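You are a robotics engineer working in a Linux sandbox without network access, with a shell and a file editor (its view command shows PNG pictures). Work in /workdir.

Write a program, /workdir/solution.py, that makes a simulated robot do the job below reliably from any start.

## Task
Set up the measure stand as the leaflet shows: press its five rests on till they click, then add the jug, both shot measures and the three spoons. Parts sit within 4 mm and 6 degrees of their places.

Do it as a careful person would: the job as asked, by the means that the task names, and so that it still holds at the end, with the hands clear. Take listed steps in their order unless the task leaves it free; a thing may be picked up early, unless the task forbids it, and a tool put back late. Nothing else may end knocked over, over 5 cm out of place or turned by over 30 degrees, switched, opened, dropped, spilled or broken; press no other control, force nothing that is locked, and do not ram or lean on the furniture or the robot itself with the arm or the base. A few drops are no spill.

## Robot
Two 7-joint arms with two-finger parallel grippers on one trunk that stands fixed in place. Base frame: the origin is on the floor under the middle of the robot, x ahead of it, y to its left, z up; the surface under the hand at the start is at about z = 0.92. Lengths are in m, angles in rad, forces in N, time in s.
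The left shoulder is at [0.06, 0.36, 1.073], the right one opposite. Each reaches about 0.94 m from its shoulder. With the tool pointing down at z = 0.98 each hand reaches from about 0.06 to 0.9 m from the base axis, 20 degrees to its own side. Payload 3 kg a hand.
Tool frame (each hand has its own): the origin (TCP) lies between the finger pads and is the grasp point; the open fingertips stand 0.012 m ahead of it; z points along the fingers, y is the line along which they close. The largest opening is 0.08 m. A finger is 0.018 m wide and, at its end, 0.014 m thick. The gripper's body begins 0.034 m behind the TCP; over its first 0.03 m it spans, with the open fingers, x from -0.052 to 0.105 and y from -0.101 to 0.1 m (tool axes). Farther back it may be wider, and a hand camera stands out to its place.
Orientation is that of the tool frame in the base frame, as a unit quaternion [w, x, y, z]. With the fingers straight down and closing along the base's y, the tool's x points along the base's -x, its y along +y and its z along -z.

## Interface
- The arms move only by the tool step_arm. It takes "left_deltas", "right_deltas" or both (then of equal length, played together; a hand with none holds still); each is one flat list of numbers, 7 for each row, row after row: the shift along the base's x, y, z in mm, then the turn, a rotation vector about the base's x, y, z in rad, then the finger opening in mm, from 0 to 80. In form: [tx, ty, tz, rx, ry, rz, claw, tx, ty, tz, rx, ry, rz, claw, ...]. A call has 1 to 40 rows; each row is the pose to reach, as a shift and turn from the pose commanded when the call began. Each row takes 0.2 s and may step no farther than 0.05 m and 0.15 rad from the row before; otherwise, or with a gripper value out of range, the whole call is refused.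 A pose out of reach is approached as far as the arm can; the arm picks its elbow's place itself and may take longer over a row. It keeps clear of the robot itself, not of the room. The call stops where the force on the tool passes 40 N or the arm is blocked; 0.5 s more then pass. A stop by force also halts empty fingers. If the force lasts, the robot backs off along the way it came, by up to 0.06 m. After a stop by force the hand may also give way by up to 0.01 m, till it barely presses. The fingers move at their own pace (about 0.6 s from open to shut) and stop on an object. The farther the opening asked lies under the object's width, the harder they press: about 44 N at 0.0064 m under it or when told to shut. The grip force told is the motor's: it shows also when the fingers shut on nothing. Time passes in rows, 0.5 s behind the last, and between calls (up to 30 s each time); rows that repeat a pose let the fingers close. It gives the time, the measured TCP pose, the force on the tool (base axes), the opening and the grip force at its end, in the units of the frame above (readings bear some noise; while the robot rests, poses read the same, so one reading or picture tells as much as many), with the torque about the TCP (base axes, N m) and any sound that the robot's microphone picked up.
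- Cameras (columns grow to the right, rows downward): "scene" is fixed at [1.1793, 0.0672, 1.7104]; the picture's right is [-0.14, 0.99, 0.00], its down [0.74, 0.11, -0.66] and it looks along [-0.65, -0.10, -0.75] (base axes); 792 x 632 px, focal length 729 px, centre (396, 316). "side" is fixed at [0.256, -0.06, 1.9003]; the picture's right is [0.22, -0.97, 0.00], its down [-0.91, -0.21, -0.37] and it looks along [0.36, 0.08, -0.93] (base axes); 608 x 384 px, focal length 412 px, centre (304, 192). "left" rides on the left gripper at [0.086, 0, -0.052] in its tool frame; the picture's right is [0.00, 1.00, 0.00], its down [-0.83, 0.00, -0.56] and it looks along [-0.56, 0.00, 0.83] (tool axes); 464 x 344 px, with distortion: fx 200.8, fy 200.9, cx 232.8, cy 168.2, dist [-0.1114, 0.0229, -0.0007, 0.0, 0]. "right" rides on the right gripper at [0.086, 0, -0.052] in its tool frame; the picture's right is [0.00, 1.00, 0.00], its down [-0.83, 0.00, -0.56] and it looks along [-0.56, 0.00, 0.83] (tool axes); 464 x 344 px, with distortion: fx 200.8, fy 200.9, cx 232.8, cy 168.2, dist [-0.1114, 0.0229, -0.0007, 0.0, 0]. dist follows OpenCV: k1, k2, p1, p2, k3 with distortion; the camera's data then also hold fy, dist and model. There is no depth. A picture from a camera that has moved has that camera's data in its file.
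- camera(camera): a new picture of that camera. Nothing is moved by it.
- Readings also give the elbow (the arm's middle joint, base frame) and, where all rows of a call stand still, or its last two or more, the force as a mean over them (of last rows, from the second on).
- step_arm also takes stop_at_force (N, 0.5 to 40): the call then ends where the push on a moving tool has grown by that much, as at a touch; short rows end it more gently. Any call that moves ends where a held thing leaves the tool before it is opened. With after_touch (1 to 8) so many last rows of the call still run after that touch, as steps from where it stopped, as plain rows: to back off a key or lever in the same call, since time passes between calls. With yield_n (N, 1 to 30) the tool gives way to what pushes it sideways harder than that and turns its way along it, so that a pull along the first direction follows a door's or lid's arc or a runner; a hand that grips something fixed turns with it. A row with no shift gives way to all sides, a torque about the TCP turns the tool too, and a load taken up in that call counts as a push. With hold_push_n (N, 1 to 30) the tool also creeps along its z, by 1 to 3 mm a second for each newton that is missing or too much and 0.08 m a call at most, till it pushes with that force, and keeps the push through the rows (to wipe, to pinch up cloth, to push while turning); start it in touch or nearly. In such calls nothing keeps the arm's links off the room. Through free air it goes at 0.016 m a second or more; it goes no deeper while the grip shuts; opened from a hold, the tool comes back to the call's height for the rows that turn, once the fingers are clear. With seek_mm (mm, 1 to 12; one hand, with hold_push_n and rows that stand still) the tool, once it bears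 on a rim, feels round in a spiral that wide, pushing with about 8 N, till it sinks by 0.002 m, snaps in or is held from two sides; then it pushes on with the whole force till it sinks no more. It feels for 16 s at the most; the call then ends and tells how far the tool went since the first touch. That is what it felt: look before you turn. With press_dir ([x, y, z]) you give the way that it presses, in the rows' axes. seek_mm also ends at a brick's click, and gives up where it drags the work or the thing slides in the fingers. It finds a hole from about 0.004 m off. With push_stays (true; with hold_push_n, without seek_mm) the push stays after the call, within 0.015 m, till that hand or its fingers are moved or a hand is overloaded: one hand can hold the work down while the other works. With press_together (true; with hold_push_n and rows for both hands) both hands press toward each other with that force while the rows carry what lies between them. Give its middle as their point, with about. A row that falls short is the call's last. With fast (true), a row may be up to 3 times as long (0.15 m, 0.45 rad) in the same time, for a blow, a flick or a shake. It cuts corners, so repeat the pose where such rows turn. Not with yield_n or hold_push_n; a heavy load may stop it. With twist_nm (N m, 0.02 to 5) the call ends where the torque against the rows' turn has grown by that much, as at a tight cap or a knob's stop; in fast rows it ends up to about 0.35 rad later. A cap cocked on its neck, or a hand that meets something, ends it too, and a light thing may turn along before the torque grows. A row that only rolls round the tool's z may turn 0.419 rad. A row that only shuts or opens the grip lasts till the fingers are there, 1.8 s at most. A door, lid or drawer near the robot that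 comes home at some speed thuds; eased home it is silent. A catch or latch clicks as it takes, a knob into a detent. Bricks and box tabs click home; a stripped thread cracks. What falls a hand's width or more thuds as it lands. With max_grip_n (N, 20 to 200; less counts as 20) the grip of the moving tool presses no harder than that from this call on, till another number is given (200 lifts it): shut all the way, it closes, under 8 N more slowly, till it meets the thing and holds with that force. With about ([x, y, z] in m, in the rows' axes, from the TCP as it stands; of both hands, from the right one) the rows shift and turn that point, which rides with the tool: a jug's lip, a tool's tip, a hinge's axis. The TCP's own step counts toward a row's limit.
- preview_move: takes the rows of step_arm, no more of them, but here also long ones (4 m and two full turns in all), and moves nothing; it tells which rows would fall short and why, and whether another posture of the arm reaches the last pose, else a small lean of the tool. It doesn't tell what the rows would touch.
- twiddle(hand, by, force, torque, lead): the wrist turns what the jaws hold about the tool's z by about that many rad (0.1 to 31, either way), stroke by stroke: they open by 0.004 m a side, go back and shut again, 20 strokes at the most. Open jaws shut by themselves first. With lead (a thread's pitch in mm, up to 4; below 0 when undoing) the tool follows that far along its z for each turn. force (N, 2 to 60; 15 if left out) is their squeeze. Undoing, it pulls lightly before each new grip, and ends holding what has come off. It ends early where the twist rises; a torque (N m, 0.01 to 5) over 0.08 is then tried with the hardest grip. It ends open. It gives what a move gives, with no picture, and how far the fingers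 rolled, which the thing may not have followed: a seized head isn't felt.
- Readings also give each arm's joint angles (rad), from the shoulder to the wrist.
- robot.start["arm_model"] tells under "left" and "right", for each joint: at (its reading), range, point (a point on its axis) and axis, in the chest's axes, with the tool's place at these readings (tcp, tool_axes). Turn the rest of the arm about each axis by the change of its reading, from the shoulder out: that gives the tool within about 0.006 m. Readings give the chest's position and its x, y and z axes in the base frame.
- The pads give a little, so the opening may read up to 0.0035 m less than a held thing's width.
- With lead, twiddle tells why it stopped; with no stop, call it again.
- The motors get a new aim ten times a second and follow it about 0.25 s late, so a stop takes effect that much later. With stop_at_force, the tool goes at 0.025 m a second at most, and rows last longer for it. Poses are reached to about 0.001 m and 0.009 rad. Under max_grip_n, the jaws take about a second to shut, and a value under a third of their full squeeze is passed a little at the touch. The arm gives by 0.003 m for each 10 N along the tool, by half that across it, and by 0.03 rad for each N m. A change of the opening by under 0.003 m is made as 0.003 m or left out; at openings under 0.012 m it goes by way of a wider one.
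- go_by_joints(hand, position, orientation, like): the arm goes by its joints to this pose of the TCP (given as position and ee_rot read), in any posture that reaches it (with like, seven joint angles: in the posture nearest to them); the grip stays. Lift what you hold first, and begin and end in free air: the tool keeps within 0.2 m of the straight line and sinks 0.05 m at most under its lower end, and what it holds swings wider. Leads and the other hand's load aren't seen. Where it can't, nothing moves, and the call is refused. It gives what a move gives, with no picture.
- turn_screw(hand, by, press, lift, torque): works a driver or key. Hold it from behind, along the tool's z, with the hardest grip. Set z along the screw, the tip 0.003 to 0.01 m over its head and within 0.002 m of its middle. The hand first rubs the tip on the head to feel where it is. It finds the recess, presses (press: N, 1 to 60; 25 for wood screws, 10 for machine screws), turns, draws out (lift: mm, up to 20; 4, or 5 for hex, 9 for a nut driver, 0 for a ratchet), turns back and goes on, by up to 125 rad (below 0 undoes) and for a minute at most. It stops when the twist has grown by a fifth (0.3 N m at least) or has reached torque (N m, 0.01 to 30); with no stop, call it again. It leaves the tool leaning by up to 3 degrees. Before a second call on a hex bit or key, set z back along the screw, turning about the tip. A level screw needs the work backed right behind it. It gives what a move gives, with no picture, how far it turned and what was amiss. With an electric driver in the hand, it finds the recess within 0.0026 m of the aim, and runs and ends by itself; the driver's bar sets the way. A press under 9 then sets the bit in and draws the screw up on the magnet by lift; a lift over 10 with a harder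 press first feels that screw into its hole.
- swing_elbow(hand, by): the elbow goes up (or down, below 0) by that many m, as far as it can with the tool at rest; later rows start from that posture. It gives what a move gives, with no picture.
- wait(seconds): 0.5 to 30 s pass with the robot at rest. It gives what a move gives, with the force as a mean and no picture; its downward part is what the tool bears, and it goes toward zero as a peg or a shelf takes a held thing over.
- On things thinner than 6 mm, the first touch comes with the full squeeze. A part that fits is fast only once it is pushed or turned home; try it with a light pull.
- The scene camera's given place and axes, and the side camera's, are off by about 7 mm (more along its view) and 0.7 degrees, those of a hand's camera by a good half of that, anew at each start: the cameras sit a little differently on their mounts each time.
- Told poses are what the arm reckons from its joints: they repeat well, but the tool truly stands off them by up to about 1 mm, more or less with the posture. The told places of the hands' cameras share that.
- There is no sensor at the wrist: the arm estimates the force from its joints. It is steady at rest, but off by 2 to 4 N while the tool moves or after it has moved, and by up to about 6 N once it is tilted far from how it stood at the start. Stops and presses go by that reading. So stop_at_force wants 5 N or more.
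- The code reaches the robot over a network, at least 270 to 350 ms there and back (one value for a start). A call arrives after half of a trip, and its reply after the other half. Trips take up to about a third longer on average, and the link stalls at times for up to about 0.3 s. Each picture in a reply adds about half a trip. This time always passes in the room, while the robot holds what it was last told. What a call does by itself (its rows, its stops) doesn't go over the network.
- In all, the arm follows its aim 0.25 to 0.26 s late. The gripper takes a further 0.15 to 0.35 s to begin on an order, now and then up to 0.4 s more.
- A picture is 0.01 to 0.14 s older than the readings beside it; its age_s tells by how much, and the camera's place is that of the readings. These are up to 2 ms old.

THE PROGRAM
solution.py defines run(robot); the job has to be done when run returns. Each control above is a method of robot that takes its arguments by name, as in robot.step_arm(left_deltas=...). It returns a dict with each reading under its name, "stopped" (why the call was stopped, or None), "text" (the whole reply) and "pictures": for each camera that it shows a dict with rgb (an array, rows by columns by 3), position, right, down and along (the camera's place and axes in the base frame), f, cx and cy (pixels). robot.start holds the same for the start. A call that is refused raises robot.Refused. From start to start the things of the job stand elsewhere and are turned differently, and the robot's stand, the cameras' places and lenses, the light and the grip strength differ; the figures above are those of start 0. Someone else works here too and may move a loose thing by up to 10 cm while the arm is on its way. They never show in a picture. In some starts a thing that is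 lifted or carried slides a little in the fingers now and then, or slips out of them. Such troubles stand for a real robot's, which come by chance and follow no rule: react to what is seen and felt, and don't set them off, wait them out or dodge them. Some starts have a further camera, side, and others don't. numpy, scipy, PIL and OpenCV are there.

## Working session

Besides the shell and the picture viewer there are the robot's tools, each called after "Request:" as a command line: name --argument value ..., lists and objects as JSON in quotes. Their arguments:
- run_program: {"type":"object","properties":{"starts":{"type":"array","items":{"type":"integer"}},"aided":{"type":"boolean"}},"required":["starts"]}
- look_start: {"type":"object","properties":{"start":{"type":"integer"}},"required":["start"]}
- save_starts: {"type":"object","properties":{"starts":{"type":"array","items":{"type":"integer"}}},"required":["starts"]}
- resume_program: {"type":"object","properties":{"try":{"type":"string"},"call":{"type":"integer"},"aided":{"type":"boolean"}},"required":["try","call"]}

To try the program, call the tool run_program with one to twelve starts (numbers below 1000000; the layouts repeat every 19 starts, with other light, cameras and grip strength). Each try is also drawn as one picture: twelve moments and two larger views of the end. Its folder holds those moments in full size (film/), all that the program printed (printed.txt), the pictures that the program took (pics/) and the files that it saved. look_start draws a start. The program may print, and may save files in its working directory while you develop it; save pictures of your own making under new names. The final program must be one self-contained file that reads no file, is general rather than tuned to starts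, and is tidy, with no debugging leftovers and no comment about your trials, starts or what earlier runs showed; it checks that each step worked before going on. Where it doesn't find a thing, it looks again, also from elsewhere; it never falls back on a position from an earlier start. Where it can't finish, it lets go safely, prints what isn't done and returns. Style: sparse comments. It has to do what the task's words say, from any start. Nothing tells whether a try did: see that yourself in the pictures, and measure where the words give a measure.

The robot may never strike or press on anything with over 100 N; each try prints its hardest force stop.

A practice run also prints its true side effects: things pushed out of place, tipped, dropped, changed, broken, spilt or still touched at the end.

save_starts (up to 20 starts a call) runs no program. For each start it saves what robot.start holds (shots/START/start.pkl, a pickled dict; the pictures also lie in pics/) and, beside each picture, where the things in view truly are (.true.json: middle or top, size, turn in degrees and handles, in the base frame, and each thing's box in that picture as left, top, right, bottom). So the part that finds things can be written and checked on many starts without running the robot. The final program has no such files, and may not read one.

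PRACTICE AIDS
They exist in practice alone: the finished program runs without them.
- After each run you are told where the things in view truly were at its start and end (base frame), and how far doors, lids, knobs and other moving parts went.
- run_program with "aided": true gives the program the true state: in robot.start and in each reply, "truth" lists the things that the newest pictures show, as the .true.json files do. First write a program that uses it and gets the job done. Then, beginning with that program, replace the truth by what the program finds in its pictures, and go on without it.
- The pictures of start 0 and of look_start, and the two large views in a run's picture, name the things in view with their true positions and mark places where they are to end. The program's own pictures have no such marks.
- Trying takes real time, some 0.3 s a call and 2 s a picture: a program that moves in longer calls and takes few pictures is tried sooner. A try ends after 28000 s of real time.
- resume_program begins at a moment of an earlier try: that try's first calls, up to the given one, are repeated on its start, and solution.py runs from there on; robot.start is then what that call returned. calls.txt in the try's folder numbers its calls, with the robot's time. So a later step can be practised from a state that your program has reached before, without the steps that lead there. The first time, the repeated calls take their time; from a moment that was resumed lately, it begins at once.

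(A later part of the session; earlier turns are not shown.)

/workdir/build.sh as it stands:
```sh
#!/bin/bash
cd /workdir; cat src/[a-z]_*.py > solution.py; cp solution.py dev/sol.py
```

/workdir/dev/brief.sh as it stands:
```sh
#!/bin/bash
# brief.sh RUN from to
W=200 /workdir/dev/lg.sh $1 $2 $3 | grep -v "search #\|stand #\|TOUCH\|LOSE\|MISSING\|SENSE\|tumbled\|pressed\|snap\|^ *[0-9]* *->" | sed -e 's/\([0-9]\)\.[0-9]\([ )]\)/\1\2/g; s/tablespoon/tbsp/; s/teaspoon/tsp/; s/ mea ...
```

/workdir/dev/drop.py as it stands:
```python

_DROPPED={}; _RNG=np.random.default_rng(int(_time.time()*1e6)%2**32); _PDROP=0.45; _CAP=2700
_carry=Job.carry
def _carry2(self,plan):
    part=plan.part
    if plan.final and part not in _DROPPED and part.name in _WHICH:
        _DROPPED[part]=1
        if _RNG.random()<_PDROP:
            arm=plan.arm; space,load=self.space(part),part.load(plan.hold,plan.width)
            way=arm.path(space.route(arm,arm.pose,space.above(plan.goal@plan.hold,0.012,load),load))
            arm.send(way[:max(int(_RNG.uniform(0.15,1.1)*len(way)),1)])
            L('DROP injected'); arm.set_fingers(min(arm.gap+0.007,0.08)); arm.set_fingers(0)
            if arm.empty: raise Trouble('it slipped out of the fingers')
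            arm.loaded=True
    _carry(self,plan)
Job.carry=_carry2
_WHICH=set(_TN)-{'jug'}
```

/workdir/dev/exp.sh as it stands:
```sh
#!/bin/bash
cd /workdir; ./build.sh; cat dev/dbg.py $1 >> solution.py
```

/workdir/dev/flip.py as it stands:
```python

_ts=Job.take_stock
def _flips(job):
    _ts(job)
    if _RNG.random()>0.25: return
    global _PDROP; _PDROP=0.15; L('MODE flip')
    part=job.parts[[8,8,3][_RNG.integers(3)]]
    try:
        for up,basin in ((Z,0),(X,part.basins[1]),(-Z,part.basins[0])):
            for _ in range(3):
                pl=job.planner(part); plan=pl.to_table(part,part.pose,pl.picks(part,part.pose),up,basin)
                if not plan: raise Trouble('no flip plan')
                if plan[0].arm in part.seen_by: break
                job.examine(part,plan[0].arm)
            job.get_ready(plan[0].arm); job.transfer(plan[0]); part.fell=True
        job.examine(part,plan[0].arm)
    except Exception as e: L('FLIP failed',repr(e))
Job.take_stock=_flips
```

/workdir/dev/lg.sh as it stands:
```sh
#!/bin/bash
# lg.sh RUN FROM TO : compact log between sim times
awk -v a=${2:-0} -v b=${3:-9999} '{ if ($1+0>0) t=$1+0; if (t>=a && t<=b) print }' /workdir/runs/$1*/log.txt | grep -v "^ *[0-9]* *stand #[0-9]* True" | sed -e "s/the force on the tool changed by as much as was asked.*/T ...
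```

```bash
cd /workdir && dev/exp.sh "dev/drop.py dev/flip.py" && python3 -c "import ast;ast.parse(open('solution.py').read())"
```

```text
(no output)
```

Request:
run_program --starts '[90,91,92,93,94,95,96,97,98,99,100,101]' --aided true

```text
start 90: the program ran to its end; ended at 1593 s after 905 calls; force stops 0; side effects: none; picture: runs/021_start90/film.png
truly, at the start (base frame, m): walnut measure stand middle [0.636, 0.052, 0.931], turned -90.0 degrees; measuring jug middle [0.525, 0.552, 0.974], turned 35.0 degrees; double shot measure middle [0.468, 0.149, 0.958], turned -77.0 degrees; single shot measure middle [0.772, 0.313, 0.933], turned -88.0 degrees; measuring tablespoon middle [0.663, 0.333, 0.925], turned -50.0 degrees; measuring teaspoon middle [0.521, 0.319, 0.923], turned -114.0 degrees; bar spoon middle [0.54, 0.039, 0.932], turned -95.0 degrees; brass fork rest middle [0.51, 0.097, 0.928], turned -151.0 degrees; brass fork rest middle [0.403, 0.139, 0.928], turned 0.0 degrees; large spoon cup middle [0.496, -0.141, 0.935], turned -19.0 degrees; small spoon cup middle [0.43, -0.145, 0.936], turned 99.0 degrees; notched handle rest middle [0.459, -0.245, 0.931], turned -88.0 degrees; narrow parts board middle [0.462, -0.075, 0.926], turned -90.0 degrees; cocktail strainer middle [0.644, -0.239, 0.927], turned -82.0 degrees; ice tongs middle [0.508, -0.365, 0.931], turned -87.0 degrees; vodka bottle cap middle [0.862, 0.325, 1.196], turned -82.0 degrees
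truly, at the end (base frame, m): walnut measure stand middle [0.637, 0.052, 0.931], turned -91.0 degrees; measuring jug middle [0.655, 0.181, 0.988], turned -91.0 degrees; double shot measure middle [0.677, 0.078, 0.972], turned -134.0 degrees; single shot measure middle [0.629, 0.04, 0.947], turned -97.0 degrees; measuring tablespoon middle [0.674, -0.047, 0.954], turned -90.0 degrees; measuring teaspoon middle [0.627, -0.047, 0.957], turned -91.0 degrees; bar spoon middle [0.584, 0.053, 0.963], turned -91.0 degrees; brass fork rest middle [0.584, -0.007, 0.953], turned -90.0 degrees; brass fork rest middle [0.586, 0.143, 0.953], turned 90.0 degrees; large spoon cup middle [0.672, -0.083, 0.943], turned 119.0 degrees; small spoon cup middle [0.625, -0.082, 0.945], turned 39.0 degrees; notched handle rest middle [0.649, -0.023, 0.951], turned -90.0 degrees; mixing glass middle [0.585, -0.58, 0.985], turned -90.0 degrees; ice tongs middle [0.508, -0.365, 0.931], turned -87.0 degrees; lemon half middle [0.565, 0.775, 0.932], turned -90.0 degrees; side plate middle [0.565, 0.81, 0.93], turned -90.0 degrees
truly, parts that move: syrup pump slides from 0 (shut) to 20 (open) mm: -0 at the start, -0 to -0 on the way, -0 at the end
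The fork rest: it slipped out of the fingers
The handle rest: it slipped out of the fingers
The small cup: it slipped out of the fingers
The large cup: it slipped out of the fingers
The double measure: it slipped out of the fingers
The stand is set up.

start 91: the program ran to its end; ended at 2711 s after 1425 calls; force stops 0; side effects: none; picture: runs/021_start91/film.png
truly, at the start (base frame, m): walnut measure stand middle [0.686, -0.098, 0.931], turned -90.0 degrees; measuring jug middle [0.752, 0.29, 0.974], turned 3.0 degrees; double shot measure middle [0.505, 0.017, 0.958], turned -119.0 degrees; single shot measure middle [0.708, 0.17, 0.933], turned -127.0 degrees; measuring tablespoon middle [0.645, 0.137, 0.925], turned -91.0 degrees; measuring teaspoon middle [0.582, 0.165, 0.923], turned -85.0 degrees; bar spoon middle [0.593, -0.123, 0.932], turned -93.0 degrees; brass fork rest middle [0.512, -0.09, 0.947], turned -90.0 degrees; brass fork rest middle [0.512, -0.135, 0.947], turned -90.0 degrees; large spoon cup middle [0.498, -0.328, 0.937], turned -79.0 degrees; small spoon cup middle [0.512, -0.25, 0.939], turned -90.0 degrees; notched handle rest middle [0.481, -0.383, 0.933], turned -151.0 degrees; narrow parts board middle [0.512, -0.225, 0.926], turned -90.0 degrees; cocktail strainer middle [0.694, -0.388, 0.927], turned -82.0 degrees; ice tongs middle [0.558, -0.515, 0.931], turned -87.0 degrees; vodka bottle cap middle [0.912, 0.175, 1.196], turned -82.0 degrees
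truly, at the end (base frame, m): walnut measure stand middle [0.686, -0.098, 0.931], turned -90.0 degrees; measuring jug middle [0.752, 0.29, 0.974], turned 3.0 degrees; double shot measure middle [0.505, 0.017, 0.958], turned -119.0 degrees; single shot measure middle [0.44, 0.184, 0.933], turned -144.0 degrees; measuring tablespoon middle [0.716, -0.2, 0.95], turned -175.0 degrees; measuring teaspoon middle [0.582, 0.165, 0.923], turned -85.0 degrees; bar spoon middle [0.593, -0.123, 0.932], turned -93.0 degrees; brass fork rest middle [0.634, -0.008, 0.953], turned 90.0 degrees; brass fork rest middle [0.634, -0.158, 0.953], turned -89.0 degrees; large spoon cup middle [0.724, -0.233, 0.943], turned -116.0 degrees; small spoon cup middle [0.677, -0.233, 0.945], turned -151.0 degrees; notched handle rest middle [0.7, -0.173, 0.951], turned 90.0 degrees; vodka bottle middle [0.912, 0.175, 1.061], turned -82.0 degrees; apple liqueur bottle middle [0.906, 0.295, 1.044], turned -94.0 degrees; apple liqueur bottle cap middle [0.906, 0.295, 1.161], turned -94.0 degrees; vodka bottle cap middle [0.912, 0.175, 1.196], turned -82.0 degrees
truly, parts that move: syrup pump slides from 0 (shut) to 20 (open) mm: -0 at the start, -0 to -0 on the way, -0 at the end
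The fork rest: it slipped out of the fingers
The fork rest: it slipped out of the fingers
The tablespoon: it slipped out of the fingers
The tablespoon: it slid in the fingers
The tablespoon: the fingers missed it
The tablespoon: it slipped out of the fingers
The tablespoon: there is no room to take hold of it
The tablespoon: there is no room to take hold of it
The tablespoon: there is no room to take hold of it
The tablespoon: there is no room to take hold of it
The tablespoon: there is no room to take hold of it
The tablespoon: there is no room to take hold of it
The tablespoon: there is no room to take hold of it
, poses) if poses else []
           ~~~~~~~~~~~~~~~^^^^^^^^^^^^
  File "solution.py", line 1555, in views_from
    self.travel(arm, space.above(pose), space)
    ~~~~~~~~~~~^^^^^^^^^^^^^^^^^^^^^^^^^^^^^^^
  File "solution.py", line 1530, in travel
    stopped = arm.move(*way[1:], way[-1], goal)["stopped"]
              ~~~~~~~~^^^^^^^^^^^^^^^^^^^^^^^^^
  File "solution.py", line 696, in move
    return self.send(self.path(waypoints, speed), **options)
           ~~~~~~~~~^^^^^^^^^^^^^^^^^^^^^^^^^^^^^^^^^^^^^^^^
  File "solution.py", line 687, in send
    reply = self.rig.call("step_arm", **rows, **options)
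  File "solution.py", line 2128, in g
    if after: after(self,r,c,*a,**k)
              ~~~~~^^^^^^^^^^^^^^^^^
  File "solution.py", line 2135, in _call
    if r['time']>_CAP: raise RuntimeError('time cap')
                       ^^^^^^^^^^^^^^^^^^^^^^^^^^^^^^
RuntimeError: time cap

start 92: the program ran to its end; ended at 2701 s after 1359 calls; force stops 0; side effects: none; picture: runs/021_start92/film.png
truly, at the start (base frame, m): walnut measure stand middle [0.686, 0.002, 0.931], turned -90.0 degrees; measuring jug middle [0.669, 0.468, 0.974], turned 34.0 degrees; double shot measure middle [0.507, 0.091, 0.958], turned -93.0 degrees; single shot measure middle [0.75, 0.332, 0.933], turned -162.0 degrees; measuring tablespoon middle [0.67, 0.28, 0.925], turned -69.0 degrees; measuring teaspoon middle [0.567, 0.213, 0.923], turned -69.0 degrees; bar spoon middle [0.579, -0.002, 0.932], turned -88.0 degrees; brass fork rest middle [0.512, 0.01, 0.947], turned -90.0 degrees; brass fork rest middle [0.512, -0.035, 0.947], turned -90.0 degrees; large spoon cup middle [0.512, -0.09, 0.937], turned -90.0 degrees; small spoon cup middle [0.512, -0.15, 0.939], turned -90.0 degrees; notched handle rest middle [0.479, -0.215, 0.934], turned 180.0 degrees; narrow parts board middle [0.512, -0.125, 0.926], turned -90.0 degrees; apple liqueur bottle cap middle [0.906, 0.395, 1.161], turned -94.0 degrees; vodka bottle cap middle [0.912, 0.275, 1.196], turned -82.0 degrees; ice tongs middle [0.558, -0.415, 0.931], turned -87.0 degrees
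truly, at the end (base frame, m): walnut measure stand middle [0.687, 0.001, 0.931], turned -89.0 degrees; measuring jug middle [0.669, 0.468, 0.974], turned 34.0 degrees; double shot measure middle [0.507, 0.091, 0.958], turned -93.0 degrees; single shot measure middle [0.423, 0.203, 0.933], turned 22.0 degrees; measuring tablespoon middle [0.723, 0.016, 0.948], turned -80.0 degrees; measuring teaspoon middle [0.567, 0.213, 0.923], turned -69.0 degrees; bar spoon middle [0.587, -0.051, 0.932], turned -88.0 degrees; brass fork rest middle [0.634, 0.091, 0.953], turned -91.0 degrees; brass fork rest middle [0.636, -0.059, 0.953], turned -89.0 degrees; large spoon cup middle [0.726, -0.133, 0.943], turned 137.0 degrees; small spoon cup middle [0.679, -0.134, 0.945], turned 154.0 degrees; notched handle rest middle [0.702, -0.073, 0.951], turned -89.0 degrees; ice tongs middle [0.558, -0.415, 0.931], turned -87.0 degrees; mixing glass middle [0.635, -0.63, 0.985], turned -90.0 degrees; lemon half middle [0.615, 0.726, 0.932], turned -90.0 degrees; lemon half middle [0.585, 0.777, 0.932], turned 50.0 degrees
truly, parts that move: syrup pump slides from 0 (shut) to 20 (open) mm: -0 at the start, -0 to -0 on the way, -0 at the end
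The small cup: it slipped out of the fingers
The large cup: it slipped out of the fingers
The large cup: it slid in the fingers
The tablespoon: the fingers missed it
The tablespoon: the fingers missed it
The tablespoon: it slipped out of the fingers
The tablespoon: there is no room to take hold of it
The tablespoon: there is no room to take hold of it
The tablespoon: there is no room to take hold of it
~~~~~~^^^^^^^^^^^^^^^^^^^^^^^^^^^^^^^^^^^^^^^^^^^^^^^^^^^^^^^^
  File "solution.py", line 1541, in park
    self.travel(arm, arm.parking, self.headroom())
    ~~~~~~~~~~~^^^^^^^^^^^^^^^^^^^^^^^^^^^^^^^^^^^
  File "solution.py", line 1530, in travel
    stopped = arm.move(*way[1:], way[-1], goal)["stopped"]
              ~~~~~~~~^^^^^^^^^^^^^^^^^^^^^^^^^
  File "solution.py", line 696, in move
    return self.send(self.path(waypoints, speed), **options)
           ~~~~~~~~~^^^^^^^^^^^^^^^^^^^^^^^^^^^^^^^^^^^^^^^^
  File "solution.py", line 687, in send
    reply = self.rig.call("step_arm", **rows, **options)
  File "solution.py", line 2128, in g
    if after: after(self,r,c,*a,**k)
              ~~~~~^^^^^^^^^^^^^^^^^
  File "solution.py", line 2135, in _call
    if r['time']>_CAP: raise RuntimeError('time cap')
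                       ^^^^^^^^^^^^^^^^^^^^^^^^^^^^^^
RuntimeError: time cap

start 93: the program ran to its end; ended at 2712 s after 1369 calls; force stops 31, the hardest at 85 N; side effects: none; picture: runs/021_start93/film.png
truly, at the start (base frame, m): walnut measure stand middle [0.636, -0.098, 0.931], turned -90.0 degrees; measuring jug middle [0.478, 0.358, 0.974], turned 47.0 degrees; double shot measure middle [0.457, 0.001, 0.958], turned -93.0 degrees; single shot measure middle [0.67, 0.211, 0.933], turned -176.0 degrees; measuring tablespoon middle [0.603, 0.141, 0.925], turned -85.0 degrees; measuring teaspoon middle [0.447, 0.131, 0.923], turned -68.0 degrees; bar spoon middle [0.54, -0.111, 0.932], turned -95.0 degrees; brass fork rest middle [0.479, -0.058, 0.928], turned 61.0 degrees; brass fork rest middle [0.44, -0.118, 0.936], turned -122.0 degrees; large spoon cup middle [0.46, -0.193, 0.937], turned -90.0 degrees; small spoon cup middle [0.46, -0.253, 0.939], turned -90.0 degrees; notched handle rest middle [0.483, -0.322, 0.935], turned 55.0 degrees; cocktail strainer middle [0.644, -0.388, 0.927], turned -82.0 degrees; shaker lid middle [0.835, -0.415, 1.07], turned -90.0 degrees; narrow parts board middle [0.46, -0.228, 0.926], turned -90.0 degrees; ice tongs middle [0.508, -0.515, 0.931], turned -87.0 degrees
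truly, at the end (base frame, m): walnut measure stand middle [0.635, -0.097, 0.931], turned -90.0 degrees; measuring jug middle [0.478, 0.358, 0.974], turned 47.0 degrees; double shot measure middle [0.316, 0.063, 0.958], turned -94.0 degrees; single shot measure middle [0.67, 0.211, 0.933], turned -176.0 degrees; measuring tablespoon middle [0.603, 0.141, 0.925], turned -85.0 degrees; measuring teaspoon middle [0.447, 0.131, 0.923], turned -68.0 degrees; bar spoon middle [0.535, -0.11, 0.932], turned -93.0 degrees; brass fork rest middle [0.583, -0.157, 0.953], turned -90.0 degrees; brass fork rest middle [0.583, -0.007, 0.953], turned -90.0 degrees; large spoon cup middle [0.46, -0.193, 0.937], turned -90.0 degrees; small spoon cup middle [0.46, -0.253, 0.939], turned -90.0 degrees; notched handle rest middle [0.649, -0.172, 0.952], turned -90.0 degrees; lemon half middle [0.595, 0.677, 0.932], turned -20.0 degrees; lemon half middle [0.535, 0.677, 0.932], turned 50.0 degrees; side plate middle [0.565, 0.66, 0.93], turned -90.0 degrees; lemon half middle [0.565, 0.626, 0.932], turned -90.0 degrees
nd): the force on the tool passed its limit at 46 N (the readings are from after the stop); the commanded pose is now the measured one
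On the way to a viewpoint: stopped in row 4 (left hand): the force on the tool passed its limit at 40 N (the readings are from after the stop); the commanded pose is now the measured one
On the way to a viewpoint: the left arm fell short
On the way to a viewpoint: the left arm fell short
On the way to a viewpoint: stopped in row 4 (left hand): the force on the tool passed its limit at 41 N (the readings are from after the stop); the commanded pose is now the measured one
On the way to a viewpoint: stopped in row 5 (left hand): the force on the tool passed its limit at 85 N (the readings are from after the stop); the commanded pose is now the measured one
On the way to a viewpoint: stopped in row 4 (left hand): the force on the tool passed its limit at 48 N (the readings are from after the stop); the commanded pose is now the measured one
On the way to a viewpoint: stopped in row 5 (left hand): the force on the tool passed its limit at 71 N (the readings are from after the stop); the commanded pose is now the measured one
On the way to a viewpoint: stopped in row 4 (left hand): the force on the tool passed its limit at 41 N (the readings are from after the stop); the commanded pose is now the measured one
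The handle rest: there is no room to take hold of it
On the way to a viewpoint: stopped in row 5 (left hand): the force on the tool passed its limit at 77 N (the readings are from after the stop); the commanded pose is now the measured one
, poses) if poses else []
           ~~~~~~~~~~~~~~~^^^^^^^^^^^^
  File "solution.py", line 1555, in views_from
    self.travel(arm, space.above(pose), space)
    ~~~~~~~~~~~^^^^^^^^^^^^^^^^^^^^^^^^^^^^^^^
  File "solution.py", line 1530, in travel
    stopped = arm.move(*way[1:], way[-1], goal)["stopped"]
              ~~~~~~~~^^^^^^^^^^^^^^^^^^^^^^^^^
  File "solution.py", line 696, in move
    return self.send(self.path(waypoints, speed), **options)
           ~~~~~~~~~^^^^^^^^^^^^^^^^^^^^^^^^^^^^^^^^^^^^^^^^
  File "solution.py", line 687, in send
    reply = self.rig.call("step_arm", **rows, **options)
  File "solution.py", line 2128, in g
    if after: after(self,r,c,*a,**k)
              ~~~~~^^^^^^^^^^^^^^^^^
  File "solution.py", line 2135, in _call
    if r['time']>_CAP: raise RuntimeError('time cap')
                       ^^^^^^^^^^^^^^^^^^^^^^^^^^^^^^
RuntimeError: time cap

start 94: the program ran to its end; ended at 1351 s after 816 calls; force stops 0; side effects: none; picture: runs/021_start94/film.png
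truly, at the start (base frame, m): walnut measure stand middle [0.686, 0.052, 0.931], turned -90.0 degrees; measuring jug middle [0.649, 0.513, 0.974], turned 177.0 degrees; double shot measure middle [0.507, 0.17, 0.958], turned -80.0 degrees; single shot measure middle [0.764, 0.358, 0.933], turned 118.0 degrees; measuring tablespoon middle [0.634, 0.297, 0.925], turned -95.0 degrees; measuring teaspoon middle [0.552, 0.323, 0.923], turned -101.0 degrees; bar spoon middle [0.594, 0.028, 0.932], turned -91.0 degrees; brass fork rest middle [0.516, 0.085, 0.947], turned -92.0 degrees; brass fork rest middle [0.514, 0.04, 0.947], turned -92.0 degrees; large spoon cup middle [0.512, -0.015, 0.937], turned -92.0 degrees; small spoon cup middle [0.509, -0.074, 0.939], turned -92.0 degrees; notched handle rest middle [0.484, -0.135, 0.935], turned -178.0 degrees; shaker lid middle [0.885, -0.265, 1.07], turned -90.0 degrees; vodka bottle cap middle [0.912, 0.325, 1.196], turned -82.0 degrees; cocktail strainer middle [0.694, -0.239, 0.927], turned -82.0 degrees; apple liqueur bottle cap middle [0.906, 0.445, 1.161], turned -94.0 degrees
truly, at the end (base frame, m): walnut measure stand middle [0.686, 0.054, 0.931], turned -90.0 degrees; measuring jug middle [0.704, 0.183, 0.988], turned -90.0 degrees; double shot measure middle [0.725, 0.079, 0.972], turned -9.0 degrees; single shot measure middle [0.679, 0.043, 0.947], turned 120.0 degrees; measuring tablespoon middle [0.723, -0.046, 0.954], turned -91.0 degrees; measuring teaspoon middle [0.677, -0.046, 0.957], turned -89.0 degrees; bar spoon middle [0.634, 0.072, 0.963], turned 90.0 degrees; brass fork rest middle [0.634, -0.006, 0.953], turned -89.0 degrees; brass fork rest middle [0.634, 0.144, 0.953], turned 90.0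 degrees; large spoon cup middle [0.724, -0.081, 0.943], turned 164.0 degrees; small spoon cup middle [0.677, -0.081, 0.945], turned -168.0 degrees; notched handle rest middle [0.7, -0.021, 0.951], turned -90.0 degrees; mixing glass middle [0.635, -0.58, 0.985], turned -90.0 degrees; ice tongs middle [0.558, -0.365, 0.931], turned -87.0 degrees
truly, parts that move: syrup pump slides from 0 (shut) to 20 (open) mm: -0 at the start, -0 to -0 on the way, -0 at the end
The fork rest: it slipped out of the fingers
The fork rest: it slipped out of the fingers
The handle rest: it slipped out of the fingers
The tablespoon: it slipped out of the fingers
The teaspoon: it slipped out of the fingers
The single measure: it slipped out of the fingers
The stand is set up.

start 95: the program ran to its end; ended at 1199 s after 686 calls; force stops 0; side effects: none; picture: runs/021_start95/film.png
truly, at the start (base frame, m): walnut measure stand middle [0.736, -0.148, 0.931], turned -90.0 degrees; measuring jug middle [0.591, 0.293, 0.974], turned 142.0 degrees; double shot measure middle [0.568, -0.073, 0.958], turned -113.0 degrees; single shot measure middle [0.815, 0.148, 0.933], turned 16.0 degrees; measuring tablespoon middle [0.7, 0.096, 0.925], turned -81.0 degrees; measuring teaspoon middle [0.592, 0.125, 0.923], turned -103.0 degrees; bar spoon middle [0.624, -0.171, 0.932], turned -90.0 degrees; brass fork rest middle [0.566, -0.15, 0.947], turned -93.0 degrees; brass fork rest middle [0.564, -0.195, 0.947], turned -93.0 degrees; large spoon cup middle [0.561, -0.25, 0.937], turned -93.0 degrees; small spoon cup middle [0.558, -0.31, 0.939], turned -93.0 degrees; notched handle rest middle [0.584, -0.377, 0.935], turned -3.0 degrees; narrow parts board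 middle [0.56, -0.285, 0.926], turned -93.0 degrees; ice tongs middle [0.608, -0.565, 0.931], turned -87.0 degrees; cocktail strainer middle [0.744, -0.439, 0.927], turned -82.0 degrees
truly, at the end (base frame, m): walnut measure stand middle [0.739, -0.139, 0.931], turned -91.0 degrees; measuring jug middle [0.759, -0.011, 0.988], turned -91.0 degrees; double shot measure middle [0.779, -0.116, 0.972], turned -173.0 degrees; single shot measure middle [0.732, -0.15, 0.947], turned 32.0 degrees; measuring tablespoon middle [0.773, -0.237, 0.954], turned -91.0 degrees; measuring teaspoon middle [0.727, -0.236, 0.957], turned -91.0 degrees; bar spoon middle [0.687, -0.14, 0.963], turned -91.0 degrees; brass fork rest middle [0.688, -0.048, 0.953], turned -91.0 degrees; brass fork rest middle [0.686, -0.198, 0.953], turned -90.0 degrees; large spoon cup middle [0.774, -0.274, 0.943], turned -95.0 degrees; small spoon cup middle [0.727, -0.274, 0.945], turned -150.0 degrees; notched handle rest middle [0.751, -0.214, 0.951], turned -91.0 degrees; ice tongs middle [0.608, -0.565, 0.931], turned -87.0 degrees; lemon half middle [0.635, 0.627, 0.932], turned 50.0 degrees; lemon half middle [0.665, 0.575, 0.932], turned -90.0 degrees; side plate middle [0.665, 0.61, 0.93], turned -90.0 degrees
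truly, parts that move: syrup pump slides from 0 (shut) to 20 (open) mm: -0 at the start, -0 to -0 on the way, -0 at the end
The fork rest: it slipped out of the fingers
The handle rest: it slipped out of the fingers
The large cup: it slipped out of the fingers
The tablespoon: it slipped out of the fingers
The double measure: it slipped out of the fingers
The stand is set up.

start 96: the program ran to its end; ended at 1645 s after 934 calls; force stops 0; side effects: none; picture: runs/021_start96/film.png
truly, at the start (base frame, m): walnut measure stand middle [0.636, 0.002, 0.931], turned -90.0 degrees; measuring jug middle [0.56, 0.514, 0.974], turned 148.0 degrees; double shot measure middle [0.462, 0.092, 0.958], turned -78.0 degrees; single shot measure middle [0.688, 0.351, 0.933], turned 21.0 degrees; measuring tablespoon middle [0.572, 0.266, 0.925], turned -89.0 degrees; measuring teaspoon middle [0.485, 0.222, 0.923], turned -114.0 degrees; bar spoon middle [0.541, -0.037, 0.932], turned -88.0 degrees; brass fork rest middle [0.421, 0.03, 0.928], turned -174.0 degrees; brass fork rest middle [0.47, -0.004, 0.936], turned -179.0 degrees; large spoon cup middle [0.444, -0.065, 0.937], turned -65.0 degrees; small spoon cup middle [0.438, -0.18, 0.939], turned 40.0 degrees; notched handle rest middle [0.485, -0.288, 0.933], turned -82.0 degrees; vodka bottle cap middle [0.862, 0.275, 1.196], turned -82.0 degrees; apple liqueur bottle cap middle [0.856, 0.395, 1.161], turned -94.0 degrees; vodka bottle middle [0.862, 0.275, 1.061], turned -82.0 degrees; apple liqueur bottle middle [0.856, 0.395, 1.044], turned -94.0 degrees
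truly, at the end (base frame, m): walnut measure stand middle [0.64, 0.002, 0.931], turned -90.0 degrees; measuring jug middle [0.656, 0.13, 0.988], turned -89.0 degrees; double shot measure middle [0.679, 0.028, 0.972], turned 64.0 degrees; single shot measure middle [0.631, -0.009, 0.947], turned 101.0 degrees; measuring tablespoon middle [0.678, -0.098, 0.954], turned -89.0 degrees; measuring teaspoon middle [0.631, -0.098, 0.957], turned -90.0 degrees; bar spoon middle [0.588, 0.0, 0.963], turned -90.0 degrees; brass fork rest middle [0.587, 0.091, 0.953], turned 90.0 degrees; brass fork rest middle [0.588, -0.058, 0.953], turned 90.0 degrees; large spoon cup middle [0.677, -0.133, 0.943], turned -156.0 degrees; small spoon cup middle [0.63, -0.133, 0.945], turned -17.0 degrees; notched handle rest middle [0.654, -0.073, 0.951], turned 90.0 degrees; mixing glass middle [0.585, -0.63, 0.985], turned -90.0 degrees; ice tongs middle [0.508, -0.415, 0.931], turned -87.0 degrees; lemon half middle [0.565, 0.725, 0.932], turned -90.0 degrees; lemon half middle [0.535, 0.777, 0.932], turned 50.0 degrees
truly, parts that move: syrup pump slides from 0 (shut) to 20 (open) mm: -0 at the start, -0 to -0 on the way, -0 at the end
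The handle rest: it slipped out of the fingers
The teaspoon: it slipped out of the fingers
The bar spoon: it slipped out of the fingers
The single measure: it slipped out of the fingers
The double measure: it slid in the fingers
The stand is set up.

start 97: the program ran to its end; ended at 2700 s after 1430 calls; force stops 0; side effects: none; picture: runs/021_start97/film.png
truly, at the start (base frame, m): walnut measure stand middle [0.736, 0.002, 0.931], turned -90.0 degrees; measuring jug middle [0.649, 0.493, 0.974], turned -26.0 degrees; double shot measure middle [0.578, 0.124, 0.958], turned -85.0 degrees; single shot measure middle [0.709, 0.356, 0.933], turned 103.0 degrees; measuring tablespoon middle [0.673, 0.244, 0.925], turned -93.0 degrees; measuring teaspoon middle [0.598, 0.232, 0.923], turned -94.0 degrees; bar spoon middle [0.638, -0.009, 0.932], turned -93.0 degrees; brass fork rest middle [0.57, 0.056, 0.928], turned -110.0 degrees; brass fork rest middle [0.562, -0.035, 0.947], turned -90.0 degrees; large spoon cup middle [0.562, -0.09, 0.937], turned -90.0 degrees; small spoon cup middle [0.531, -0.147, 0.937], turned -79.0 degrees; notched handle rest middle [0.578, -0.227, 0.935], turned 26.0 degrees; narrow parts board middle [0.562, -0.125, 0.926], turned -90.0 degrees; ice tongs middle [0.608, -0.415, 0.931], turned -87.0 degrees; cocktail strainer middle [0.744, -0.288, 0.927], turned -82.0 degrees; shaker lid middle [0.935, -0.315, 1.07], turned -90.0 degrees
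truly, at the end (base frame, m): walnut measure stand middle [0.737, 0.001, 0.931], turned -90.0 degrees; measuring jug middle [0.43, 0.225, 0.974], turned -27.0 degrees; double shot measure middle [0.578, 0.124, 0.958], turned -85.0 degrees; single shot measure middle [0.709, 0.356, 0.933], turned 103.0 degrees; measuring tablespoon middle [0.77, -0.098, 0.958], turned -88.0 degrees; measuring teaspoon middle [0.598, 0.232, 0.923], turned -94.0 degrees; bar spoon middle [0.638, -0.009, 0.932], turned -93.0 degrees; brass fork rest middle [0.685, 0.091, 0.953], turned 90.0 degrees; brass fork rest middle [0.686, -0.059, 0.953], turned -89.0 degrees; large spoon cup middle [0.775, -0.133, 0.943], turned -150.0 degrees; small spoon cup middle [0.728, -0.134, 0.945], turned -95.0 degrees; notched handle rest middle [0.751, -0.073, 0.951], turned -90.0 degrees; mixing glass middle [0.685, -0.63, 0.985], turned -90.0 degrees; ice tongs middle [0.608, -0.415, 0.931], turned -87.0 degrees
The fork rest: it slipped out of the fingers
The tablespoon: there is no room to take hold of it
The tablespoon: there is no room to take hold of it
The tablespoon: the fingers missed it
The tablespoon: the fingers missed it
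The tablespoon: the fingers missed it
The tablespoon: the fingers missed it
The tablespoon: there is no room to take hold of it
The tablespoon: there is no room to take hold of it
The tablespoon: there is no room to take hold of it
, poses) if poses else []
           ~~~~~~~~~~~~~~~^^^^^^^^^^^^
  File "solution.py", line 1555, in views_from
    self.travel(arm, space.above(pose), space)
    ~~~~~~~~~~~^^^^^^^^^^^^^^^^^^^^^^^^^^^^^^^
  File "solution.py", line 1530, in travel
    stopped = arm.move(*way[1:], way[-1], goal)["stopped"]
              ~~~~~~~~^^^^^^^^^^^^^^^^^^^^^^^^^
  File "solution.py", line 696, in move
    return self.send(self.path(waypoints, speed), **options)
           ~~~~~~~~~^^^^^^^^^^^^^^^^^^^^^^^^^^^^^^^^^^^^^^^^
  File "solution.py", line 687, in send
    reply = self.rig.call("step_arm", **rows, **options)
  File "solution.py", line 2128, in g
    if after: after(self,r,c,*a,**k)
              ~~~~~^^^^^^^^^^^^^^^^^
  File "solution.py", line 2135, in _call
    if r['time']>_CAP: raise RuntimeError('time cap')
                       ^^^^^^^^^^^^^^^^^^^^^^^^^^^^^^
RuntimeError: time cap

start 98: the program ran to its end; ended at 1231 s after 712 calls; force stops 0; side effects: none; picture: runs/021_start98/film.png
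truly, at the start (base frame, m): walnut measure stand middle [0.686, -0.148, 0.931], turned -90.0 degrees; measuring jug middle [0.555, 0.292, 0.974], turned 26.0 degrees; double shot measure middle [0.523, -0.061, 0.958], turned -87.0 degrees; single shot measure middle [0.809, 0.136, 0.933], turned -145.0 degrees; measuring tablespoon middle [0.7, 0.115, 0.925], turned -63.0 degrees; measuring teaspoon middle [0.549, 0.063, 0.923], turned -50.0 degrees; bar spoon middle [0.585, -0.204, 0.932], turned -95.0 degrees; brass fork rest middle [0.508, -0.153, 0.947], turned -92.0 degrees; brass fork rest middle [0.506, -0.198, 0.947], turned -92.0 degrees; large spoon cup middle [0.505, -0.253, 0.937], turned -92.0 degrees; small spoon cup middle [0.502, -0.313, 0.939], turned -92.0 degrees; notched handle rest middle [0.532, -0.41, 0.934], turned -2.0 degrees; narrow parts board middle [0.503, -0.288, 0.926], turned -92.0 degrees; vodka bottle cap middle [0.912, 0.125, 1.196], turned -82.0 degrees; apple liqueur bottle cap middle [0.906, 0.245, 1.161], turned -94.0 degrees; cocktail strainer middle [0.694, -0.438, 0.927], turned -82.0 degrees
truly, at the end (base frame, m): walnut measure stand middle [0.687, -0.147, 0.931], turned -90.0 degrees; measuring jug middle [0.703, -0.018, 0.988], turned -90.0 degrees; double shot measure middle [0.727, -0.122, 0.972], turned -163.0 degrees; single shot measure middle [0.68, -0.159, 0.947], turned -176.0 degrees; measuring tablespoon middle [0.726, -0.245, 0.954], turned -89.0 degrees; measuring teaspoon middle [0.679, -0.247, 0.957], turned -90.0 degrees; bar spoon middle [0.635, -0.15, 0.963], turned -90.0 degrees; brass fork rest middle [0.635, -0.058, 0.953], turned -86.0 degrees; brass fork rest middle [0.636, -0.208,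 0.953], turned -89.0 degrees; large spoon cup middle [0.725, -0.282, 0.943], turned -138.0 degrees; small spoon cup middle [0.678, -0.282, 0.945], turned -139.0 degrees; notched handle rest middle [0.701, -0.222, 0.951], turned -89.0 degrees; ice tongs middle [0.558, -0.565, 0.931], turned -87.0 degrees; lemon half middle [0.585, 0.627, 0.932], turned 50.0 degrees; lemon half middle [0.615, 0.576, 0.932], turned -90.0 degrees; side plate middle [0.615, 0.61, 0.93], turned -90.0 degrees
truly, parts that move: syrup pump slides from 0 (shut) to 20 (open) mm: -0 at the start, -0 to -0 on the way, -0 at the end
The fork rest: it slipped out of the fingers
The handle rest: it slipped out of the fingers
The stand is set up.

start 99: the program ran to its end; ended at 1383 s after 768 calls; force stops 0; side effects: none; picture: runs/021_start99/film.png
truly, at the start (base frame, m): walnut measure stand middle [0.736, -0.048, 0.931], turned -90.0 degrees; measuring jug middle [0.683, 0.385, 0.974], turned -139.0 degrees; double shot measure middle [0.576, 0.057, 0.958], turned -83.0 degrees; single shot measure middle [0.796, 0.209, 0.933], turned 126.0 degrees; measuring tablespoon middle [0.662, 0.218, 0.925], turned -90.0 degrees; measuring teaspoon middle [0.56, 0.147, 0.923], turned -117.0 degrees; bar spoon middle [0.636, -0.059, 0.932], turned -89.0 degrees; brass fork rest middle [0.566, -0.059, 0.936], turned 163.0 degrees; brass fork rest middle [0.524, -0.245, 0.928], turned 179.0 degrees; large spoon cup middle [0.549, -0.114, 0.937], turned 144.0 degrees; small spoon cup middle [0.562, -0.2, 0.939], turned -90.0 degrees; notched handle rest middle [0.567, -0.292, 0.935], turned -72.0 degrees; narrow parts board middle [0.562, -0.175, 0.926], turned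 -90.0 degrees; ice tongs middle [0.608, -0.465, 0.931], turned -87.0 degrees; cocktail strainer middle [0.744, -0.339, 0.927], turned -82.0 degrees; shaker lid middle [0.935, -0.365, 1.07], turned -90.0 degrees
truly, at the end (base frame, m): walnut measure stand middle [0.736, -0.048, 0.931], turned -90.0 degrees; measuring jug middle [0.683, 0.385, 0.974], turned -139.0 degrees; double shot measure middle [0.576, 0.057, 0.958], turned -83.0 degrees; single shot measure middle [0.796, 0.209, 0.933], turned 126.0 degrees; measuring tablespoon middle [0.662, 0.218, 0.925], turned -90.0 degrees; measuring teaspoon middle [0.56, 0.147, 0.923], turned -117.0 degrees; bar spoon middle [0.636, -0.059, 0.932], turned -89.0 degrees; brass fork rest middle [0.564, -0.06, 0.936], turned -175.0 degrees; brass fork rest middle [0.527, -0.065, 0.929], turned 132.0 degrees; large spoon cup middle [0.416, 0.091, 0.929], turned 138.0 degrees; small spoon cup middle [0.551, -0.2, 0.939], turned -94.0 degrees; notched handle rest middle [0.549, -0.292, 0.935], turned -82.0 degrees; ice tongs middle [0.608, -0.465, 0.931], turned -87.0 degrees; mixing glass middle [0.685, -0.68, 0.985], turned -90.0 degrees; lemon half middle [0.635, 0.727, 0.932], turned 50.0 degrees; lemon half middle [0.665, 0.675, 0.932], turned -90.0 degrees
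truly, parts that move: syrup pump slides from 0 (shut) to 20 (open) mm: -0 at the start, -0 to -0 on the way, -0 at the end
The fork rest: the fingers met something on the way down
The fork rest: the fingers met something on the way down
The fork rest: the fingers met something on the way down
The fork rest: it slipped out of the fingers
The fork rest: the fingers met something on the way down
The fork rest: it slipped out of the fingers
The fork rest: the fingers met something on the way down
The fork rest: the fingers met something on the way down
The fork rest: the fingers met something on the way down
The fork rest: the fingers met something on the way down
The fork rest: the fingers met something on the way down
The fork rest: the fingers met something on the way down
The fork rest: the fingers met something on the way down
The fork rest: the fingers met something on the way down
The fork rest: the fingers met something on the way down
The fork rest: it is not where it was
The fork rest: the fingers met something on the way down
The fork rest: the fingers met something on the way down
The fork rest: the fingers met something on the way down
The fork rest: the fingers met something on the way down
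The fork rest: the fingers met something on the way down
The fork rest: the fingers met something on the way down
The fork rest: the fingers met something on the way down
The fork rest: the fingers met something on the way down
Stopped: the fork rest will not go in its place
Not done: fork rest, fork rest, handle rest, small cup, large cup, tablespoon, teaspoon, bar spoon, single measure, double measure, jug

start 100: the program ran to its end; ended at 1689 s after 1023 calls; force stops 0; side effects: none; picture: runs/021_start100/film.png
truly, at the start (base frame, m): walnut measure stand middle [0.636, 0.002, 0.931], turned -90.0 degrees; measuring jug middle [0.548, 0.472, 0.974], turned 176.0 degrees; double shot measure middle [0.456, 0.124, 0.958], turned -116.0 degrees; single shot measure middle [0.77, 0.313, 0.933], turned 115.0 degrees; measuring tablespoon middle [0.636, 0.261, 0.925], turned -101.0 degrees; measuring teaspoon middle [0.481, 0.26, 0.923], turned -92.0 degrees; bar spoon middle [0.543, -0.028, 0.932], turned -89.0 degrees; brass fork rest middle [0.462, 0.01, 0.947], turned -90.0 degrees; brass fork rest middle [0.498, -0.194, 0.928], turned -2.0 degrees; large spoon cup middle [0.441, -0.076, 0.937], turned -73.0 degrees; small spoon cup middle [0.462, -0.15, 0.939], turned -90.0 degrees; notched handle rest middle [0.425, -0.262, 0.932], turned -174.0 degrees; narrow parts board middle [0.462, -0.125, 0.926], turned -90.0 degrees; vodka bottle cap middle [0.862, 0.275, 1.196], turned -82.0 degrees; cocktail strainer middle [0.644, -0.288, 0.927], turned -82.0 degrees; ice tongs middle [0.508, -0.415, 0.931], turned -87.0 degrees
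truly, at the end (base frame, m): walnut measure stand middle [0.636, 0.002, 0.931], turned -90.0 degrees; measuring jug middle [0.651, 0.13, 0.988], turned -89.0 degrees; double shot measure middle [0.675, 0.027, 0.972], turned -43.0 degrees; single shot measure middle [0.627, -0.01, 0.947], turned 95.0 degrees; measuring tablespoon middle [0.673, -0.097, 0.954], turned -90.0 degrees; measuring teaspoon middle [0.626, -0.098, 0.957], turned -91.0 degrees; bar spoon middle [0.583, 0.0, 0.963], turned -90.0 degrees; brass fork rest middle [0.583, 0.092, 0.953], turned -90.0 degrees; brass fork rest middle [0.584, -0.058, 0.953], turned -90.0 degrees; large spoon cup middle [0.673, -0.133, 0.943], turned -79.0 degrees; small spoon cup middle [0.626, -0.133, 0.945], turned -160.0 degrees; notched handle rest middle [0.649, -0.073, 0.951], turned -90.0 degrees; mixing glass middle [0.585, -0.63, 0.985], turned -90.0 degrees; ice tongs middle [0.508, -0.415, 0.931], turned -87.0 degrees; lemon half middle [0.565, 0.726, 0.932], turned -90.0 degrees; lemon half middle [0.535, 0.777, 0.932], turned 50.0 degrees
truly, parts that move: syrup pump slides from 0 (shut) to 20 (open) mm: -0 at the start, -0 to -0 on the way, -0 at the end
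The fork rest: it slipped out of the fingers
The fork rest: it slipped out of the fingers
The fork rest: it slipped out of the fingers
The large cup: it slipped out of the fingers
The teaspoon: it slipped out of the fingers
The jug: it slipped out of the fingers
The stand is set up.

start 101: the program ran to its end; ended at 1131 s after 673 calls; force stops 0; side effects: none; picture: runs/021_start101/film.png
truly, at the start (base frame, m): walnut measure stand middle [0.736, 0.052, 0.931], turned -90.0 degrees; measuring jug middle [0.589, 0.472, 0.974], turned 145.0 degrees; double shot measure middle [0.574, 0.13, 0.958], turned -102.0 degrees; single shot measure middle [0.741, 0.47, 0.933], turned 14.0 degrees; measuring tablespoon middle [0.76, 0.282, 0.925], turned -70.0 degrees; measuring teaspoon middle [0.606, 0.321, 0.923], turned -77.0 degrees; bar spoon middle [0.64, 0.039, 0.932], turned -95.0 degrees; brass fork rest middle [0.558, 0.067, 0.947], turned -90.0 degrees; brass fork rest middle [0.532, 0.015, 0.936], turned 141.0 degrees; large spoon cup middle [0.558, -0.033, 0.937], turned -90.0 degrees; small spoon cup middle [0.559, -0.093, 0.939], turned -90.0 degrees; notched handle rest middle [0.559, -0.173, 0.945], turned 0.0 degrees; narrow parts board middle [0.559, -0.068, 0.926], turned -90.0 degrees; ice tongs middle [0.608, -0.365, 0.931], turned -87.0 degrees; cocktail strainer middle [0.744, -0.238, 0.927], turned -82.0 degrees; shaker lid middle [0.935, -0.265, 1.07], turned -90.0 degrees
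truly, at the end (base frame, m): walnut measure stand middle [0.736, 0.051, 0.931], turned -90.0 degrees; measuring jug middle [0.753, 0.179, 0.988], turned -90.0 degrees; double shot measure middle [0.776, 0.076, 0.972], turned -35.0 degrees; single shot measure middle [0.729, 0.038, 0.947], turned 13.0 degrees; measuring tablespoon middle [0.773, -0.049, 0.954], turned -89.0 degrees; measuring teaspoon middle [0.727, -0.048, 0.957], turned -89.0 degrees; bar spoon middle [0.684, 0.048, 0.963], turned -90.0 degrees; brass fork rest middle [0.684, -0.009, 0.953], turned -90.0 degrees; brass fork rest middle [0.684, 0.141, 0.953], turned 90.0 degrees; large spoon cup middle [0.773, -0.084, 0.943], turned -147.0 degrees; small spoon cup middle [0.726, -0.084, 0.945], turned 54.0 degrees; notched handle rest middle [0.749, -0.024, 0.951], turned -90.0 degrees; mixing glass middle [0.685, -0.58, 0.985], turned -90.0 degrees; ice tongs middle [0.608, -0.365, 0.931], turned -87.0 degrees
truly, parts that move: syrup pump slides from 0 (shut) to 20 (open) mm: -0 at the start, -0 to -0 on the way, -0 at the end
The stand is set up.
```

```bash
cd /workdir; grep -n "bar spoon" runs/021_start94/log.txt | cut -c1-170; echo; WW=130 dev/brief.sh 021_start99 100 700 | head -50
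```

```text
14: 239 examine bar spoon r #40 0.53 (-92.4 -4.3 12.9 y178.0 t1.0) err[-1, 20, -1] ty-91.0 tt0 
15: 239 MOVE bar spoon r c3.4 (-92.6 -9.2 18.0 y88.0 t1.0) -> (-320.2 15.0 15.7 y88.0 t1.0) w4/18 r0
103: 971 examine bar spoon l #127 0.57 (-321.1 13.2 9.0 y177.3 t0.7) err[0, 17, -3] ty-91.0 tt0 
104: 971 MOVE bar spoon l c0.5 (-321.3 8.3 14.1 y-92.7 t0.7) -> (-321.5 15.2 16.1 y-107.7 t0.7) w4/18 r1
106:1019 examine bar spoon r #132 0.44 (-322.0 21.4 10.1 y160.2 t1.6) err[4, 19, -2] ty-108.0 tt0 
107:1019 FINAL bar spoon r c3.6 (-323.7 16.8 15.2 y-109.8 t1.6) -> (-52.0 4.0 45.1 y90.0 t0.0) w4/18 r0
112:1074 examine bar spoon r #137 0.59 (-53.4 -2.3 41.1 y-0.1 t0.1) err[-1, -21, -4] ty90.0 tt4 astray 1.9 0.2

 158 ex fork rest r #29 0.75 (-212 -176 9 y24 t90) err[0, 1, 1] tt90 
 158 SHOVE fork rest r (-213 -195 20 y90 t0) [-20.   0.]
 189 ex fork rest r #33 0.79 (-241 -175 8 y-9 t90) err[0, 2, 0] tt90 
 218 ex? handle rest #40 0.87 (-194 -258 15 y161 t91) err[0, 1, 0] tt90 TAKEN
 218 MOVE fork rest r c7 (-241 -197 18 y90 t31) -> (-320 -110 23 y90 t55) w17/29 r4
!!!! The fork rest: the fingers met something on the way down
 245 ex fork rest r #44 0.80 (-241 -175 8 y-10 t89) err[0, 2, 0] tt90 
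 245 MOVE fork rest r c9 (-241 -197 18 y89 t31) -> (-322 -110 23 y104 t54) w17/29 r4
!!!! The fork rest: the fingers met something on the way down
 275 ex fork rest r #48 0.79 (-241 -175 9 y-7 t91) err[0, 2, 0] tt90 
 275 MOVE fork rest r c11 (-241 -197 18 y90 t31) -> (-320 -110 23 y90 t56) w17/29 r4
!!!! The fork rest: the fingers met something on the way down
 304 ex fork rest r #52 0.81 (-241 -175 8 y-8 t89) err[0, 2, 0] tt90 
 304 MOVE fork rest r c4 (-241 -183 14 y89 t0) -> (-320 -109 14 y89 t0) w17/23 r0
 348 ex fork rest r #57 0.80 (-315 -101 8 y-9 t89) err[0, 1, 0] tt90 
 348 MOVE fork rest r c3 (-315 -123 17 y90 t31) -> (-320 -111 23 y90 t54) w17/29 r4
 396 ex fork rest r #62 0.86 (-319 -117 0 y174 t0) err[1, 1, 0] tt0 
 396 FINAL fork rest r c0 (-319 -117 38 y-5 t0) -> (-52 90 52 y0 t0) w6/18 r0
 416     . r {} (-205 -29 86 y-3 t0) F [0.6, 0.4, 0.5] LEFT
 416 FELL fork rest (-205 -29 47 y176 t0)
!!!! The fork rest: it slipped out of the fingers
 461 ex? fork rest #70 0.80 (-240 -44 8 y111 t89) err[-1, 1, 1] tt90 TAKEN
 461 MOVE fork rest r c3 (-234 -39 15 y34 t0) -> (-329 -46 15 y34 t0) w17/23 r1
!!!! The fork rest: the fingers met something on the way down
 494 ex fork rest l #74 0.76 (-240 -45 8 y-73 t89) err[0, 0, 1] tt90 
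 527 ex? small cup #81 0.90 (-186 -150 7 y22 t1) err[0, 1, -1] tt0 TAKEN
 550 ex large cup l #84 0.81 (-190 -65 7 y1 t2) err[1, 0, -1] tt0 
 550 MOVE large cup l c0 (-191 -65 24 y-78 t2) -> (-320 140 16 y-78 t0) w43/56 r0
 586 MOVE fork rest l c9 (-222 -33 20 y-146 t31) -> (-328 -32 23 y138 t54) w17/29 r4
 611     . l {} (-251 -33 48 y-167 t7) F [1.5, -0.1, -0.8] LEFT
 611 FELL fork rest (-266 -37 29 y-95 t65)
!!!! The fork rest: it slipped out of the fingers
 650 ex? fork rest #94 0.81 (-224 -28 8 y-83 t89) err[0, 1, -1] tt90 TAKEN
 650 MOVE fork rest r c8 (-218 -22 19 y42 t26) -> (-327 -27 20 y42 t23) w17/23 r1
!!!! The fork rest: the fingers met something on the way down
 683 ex fork rest l #98 0.74 (-223 -30 8 y-84 t88) err[1, -1, -1] tt90 
 683 MOVE fork rest l c8 (-217 -24 19 y-137 t26) -> (-317 -30 20 y-77 t22) w17/23 r2
```

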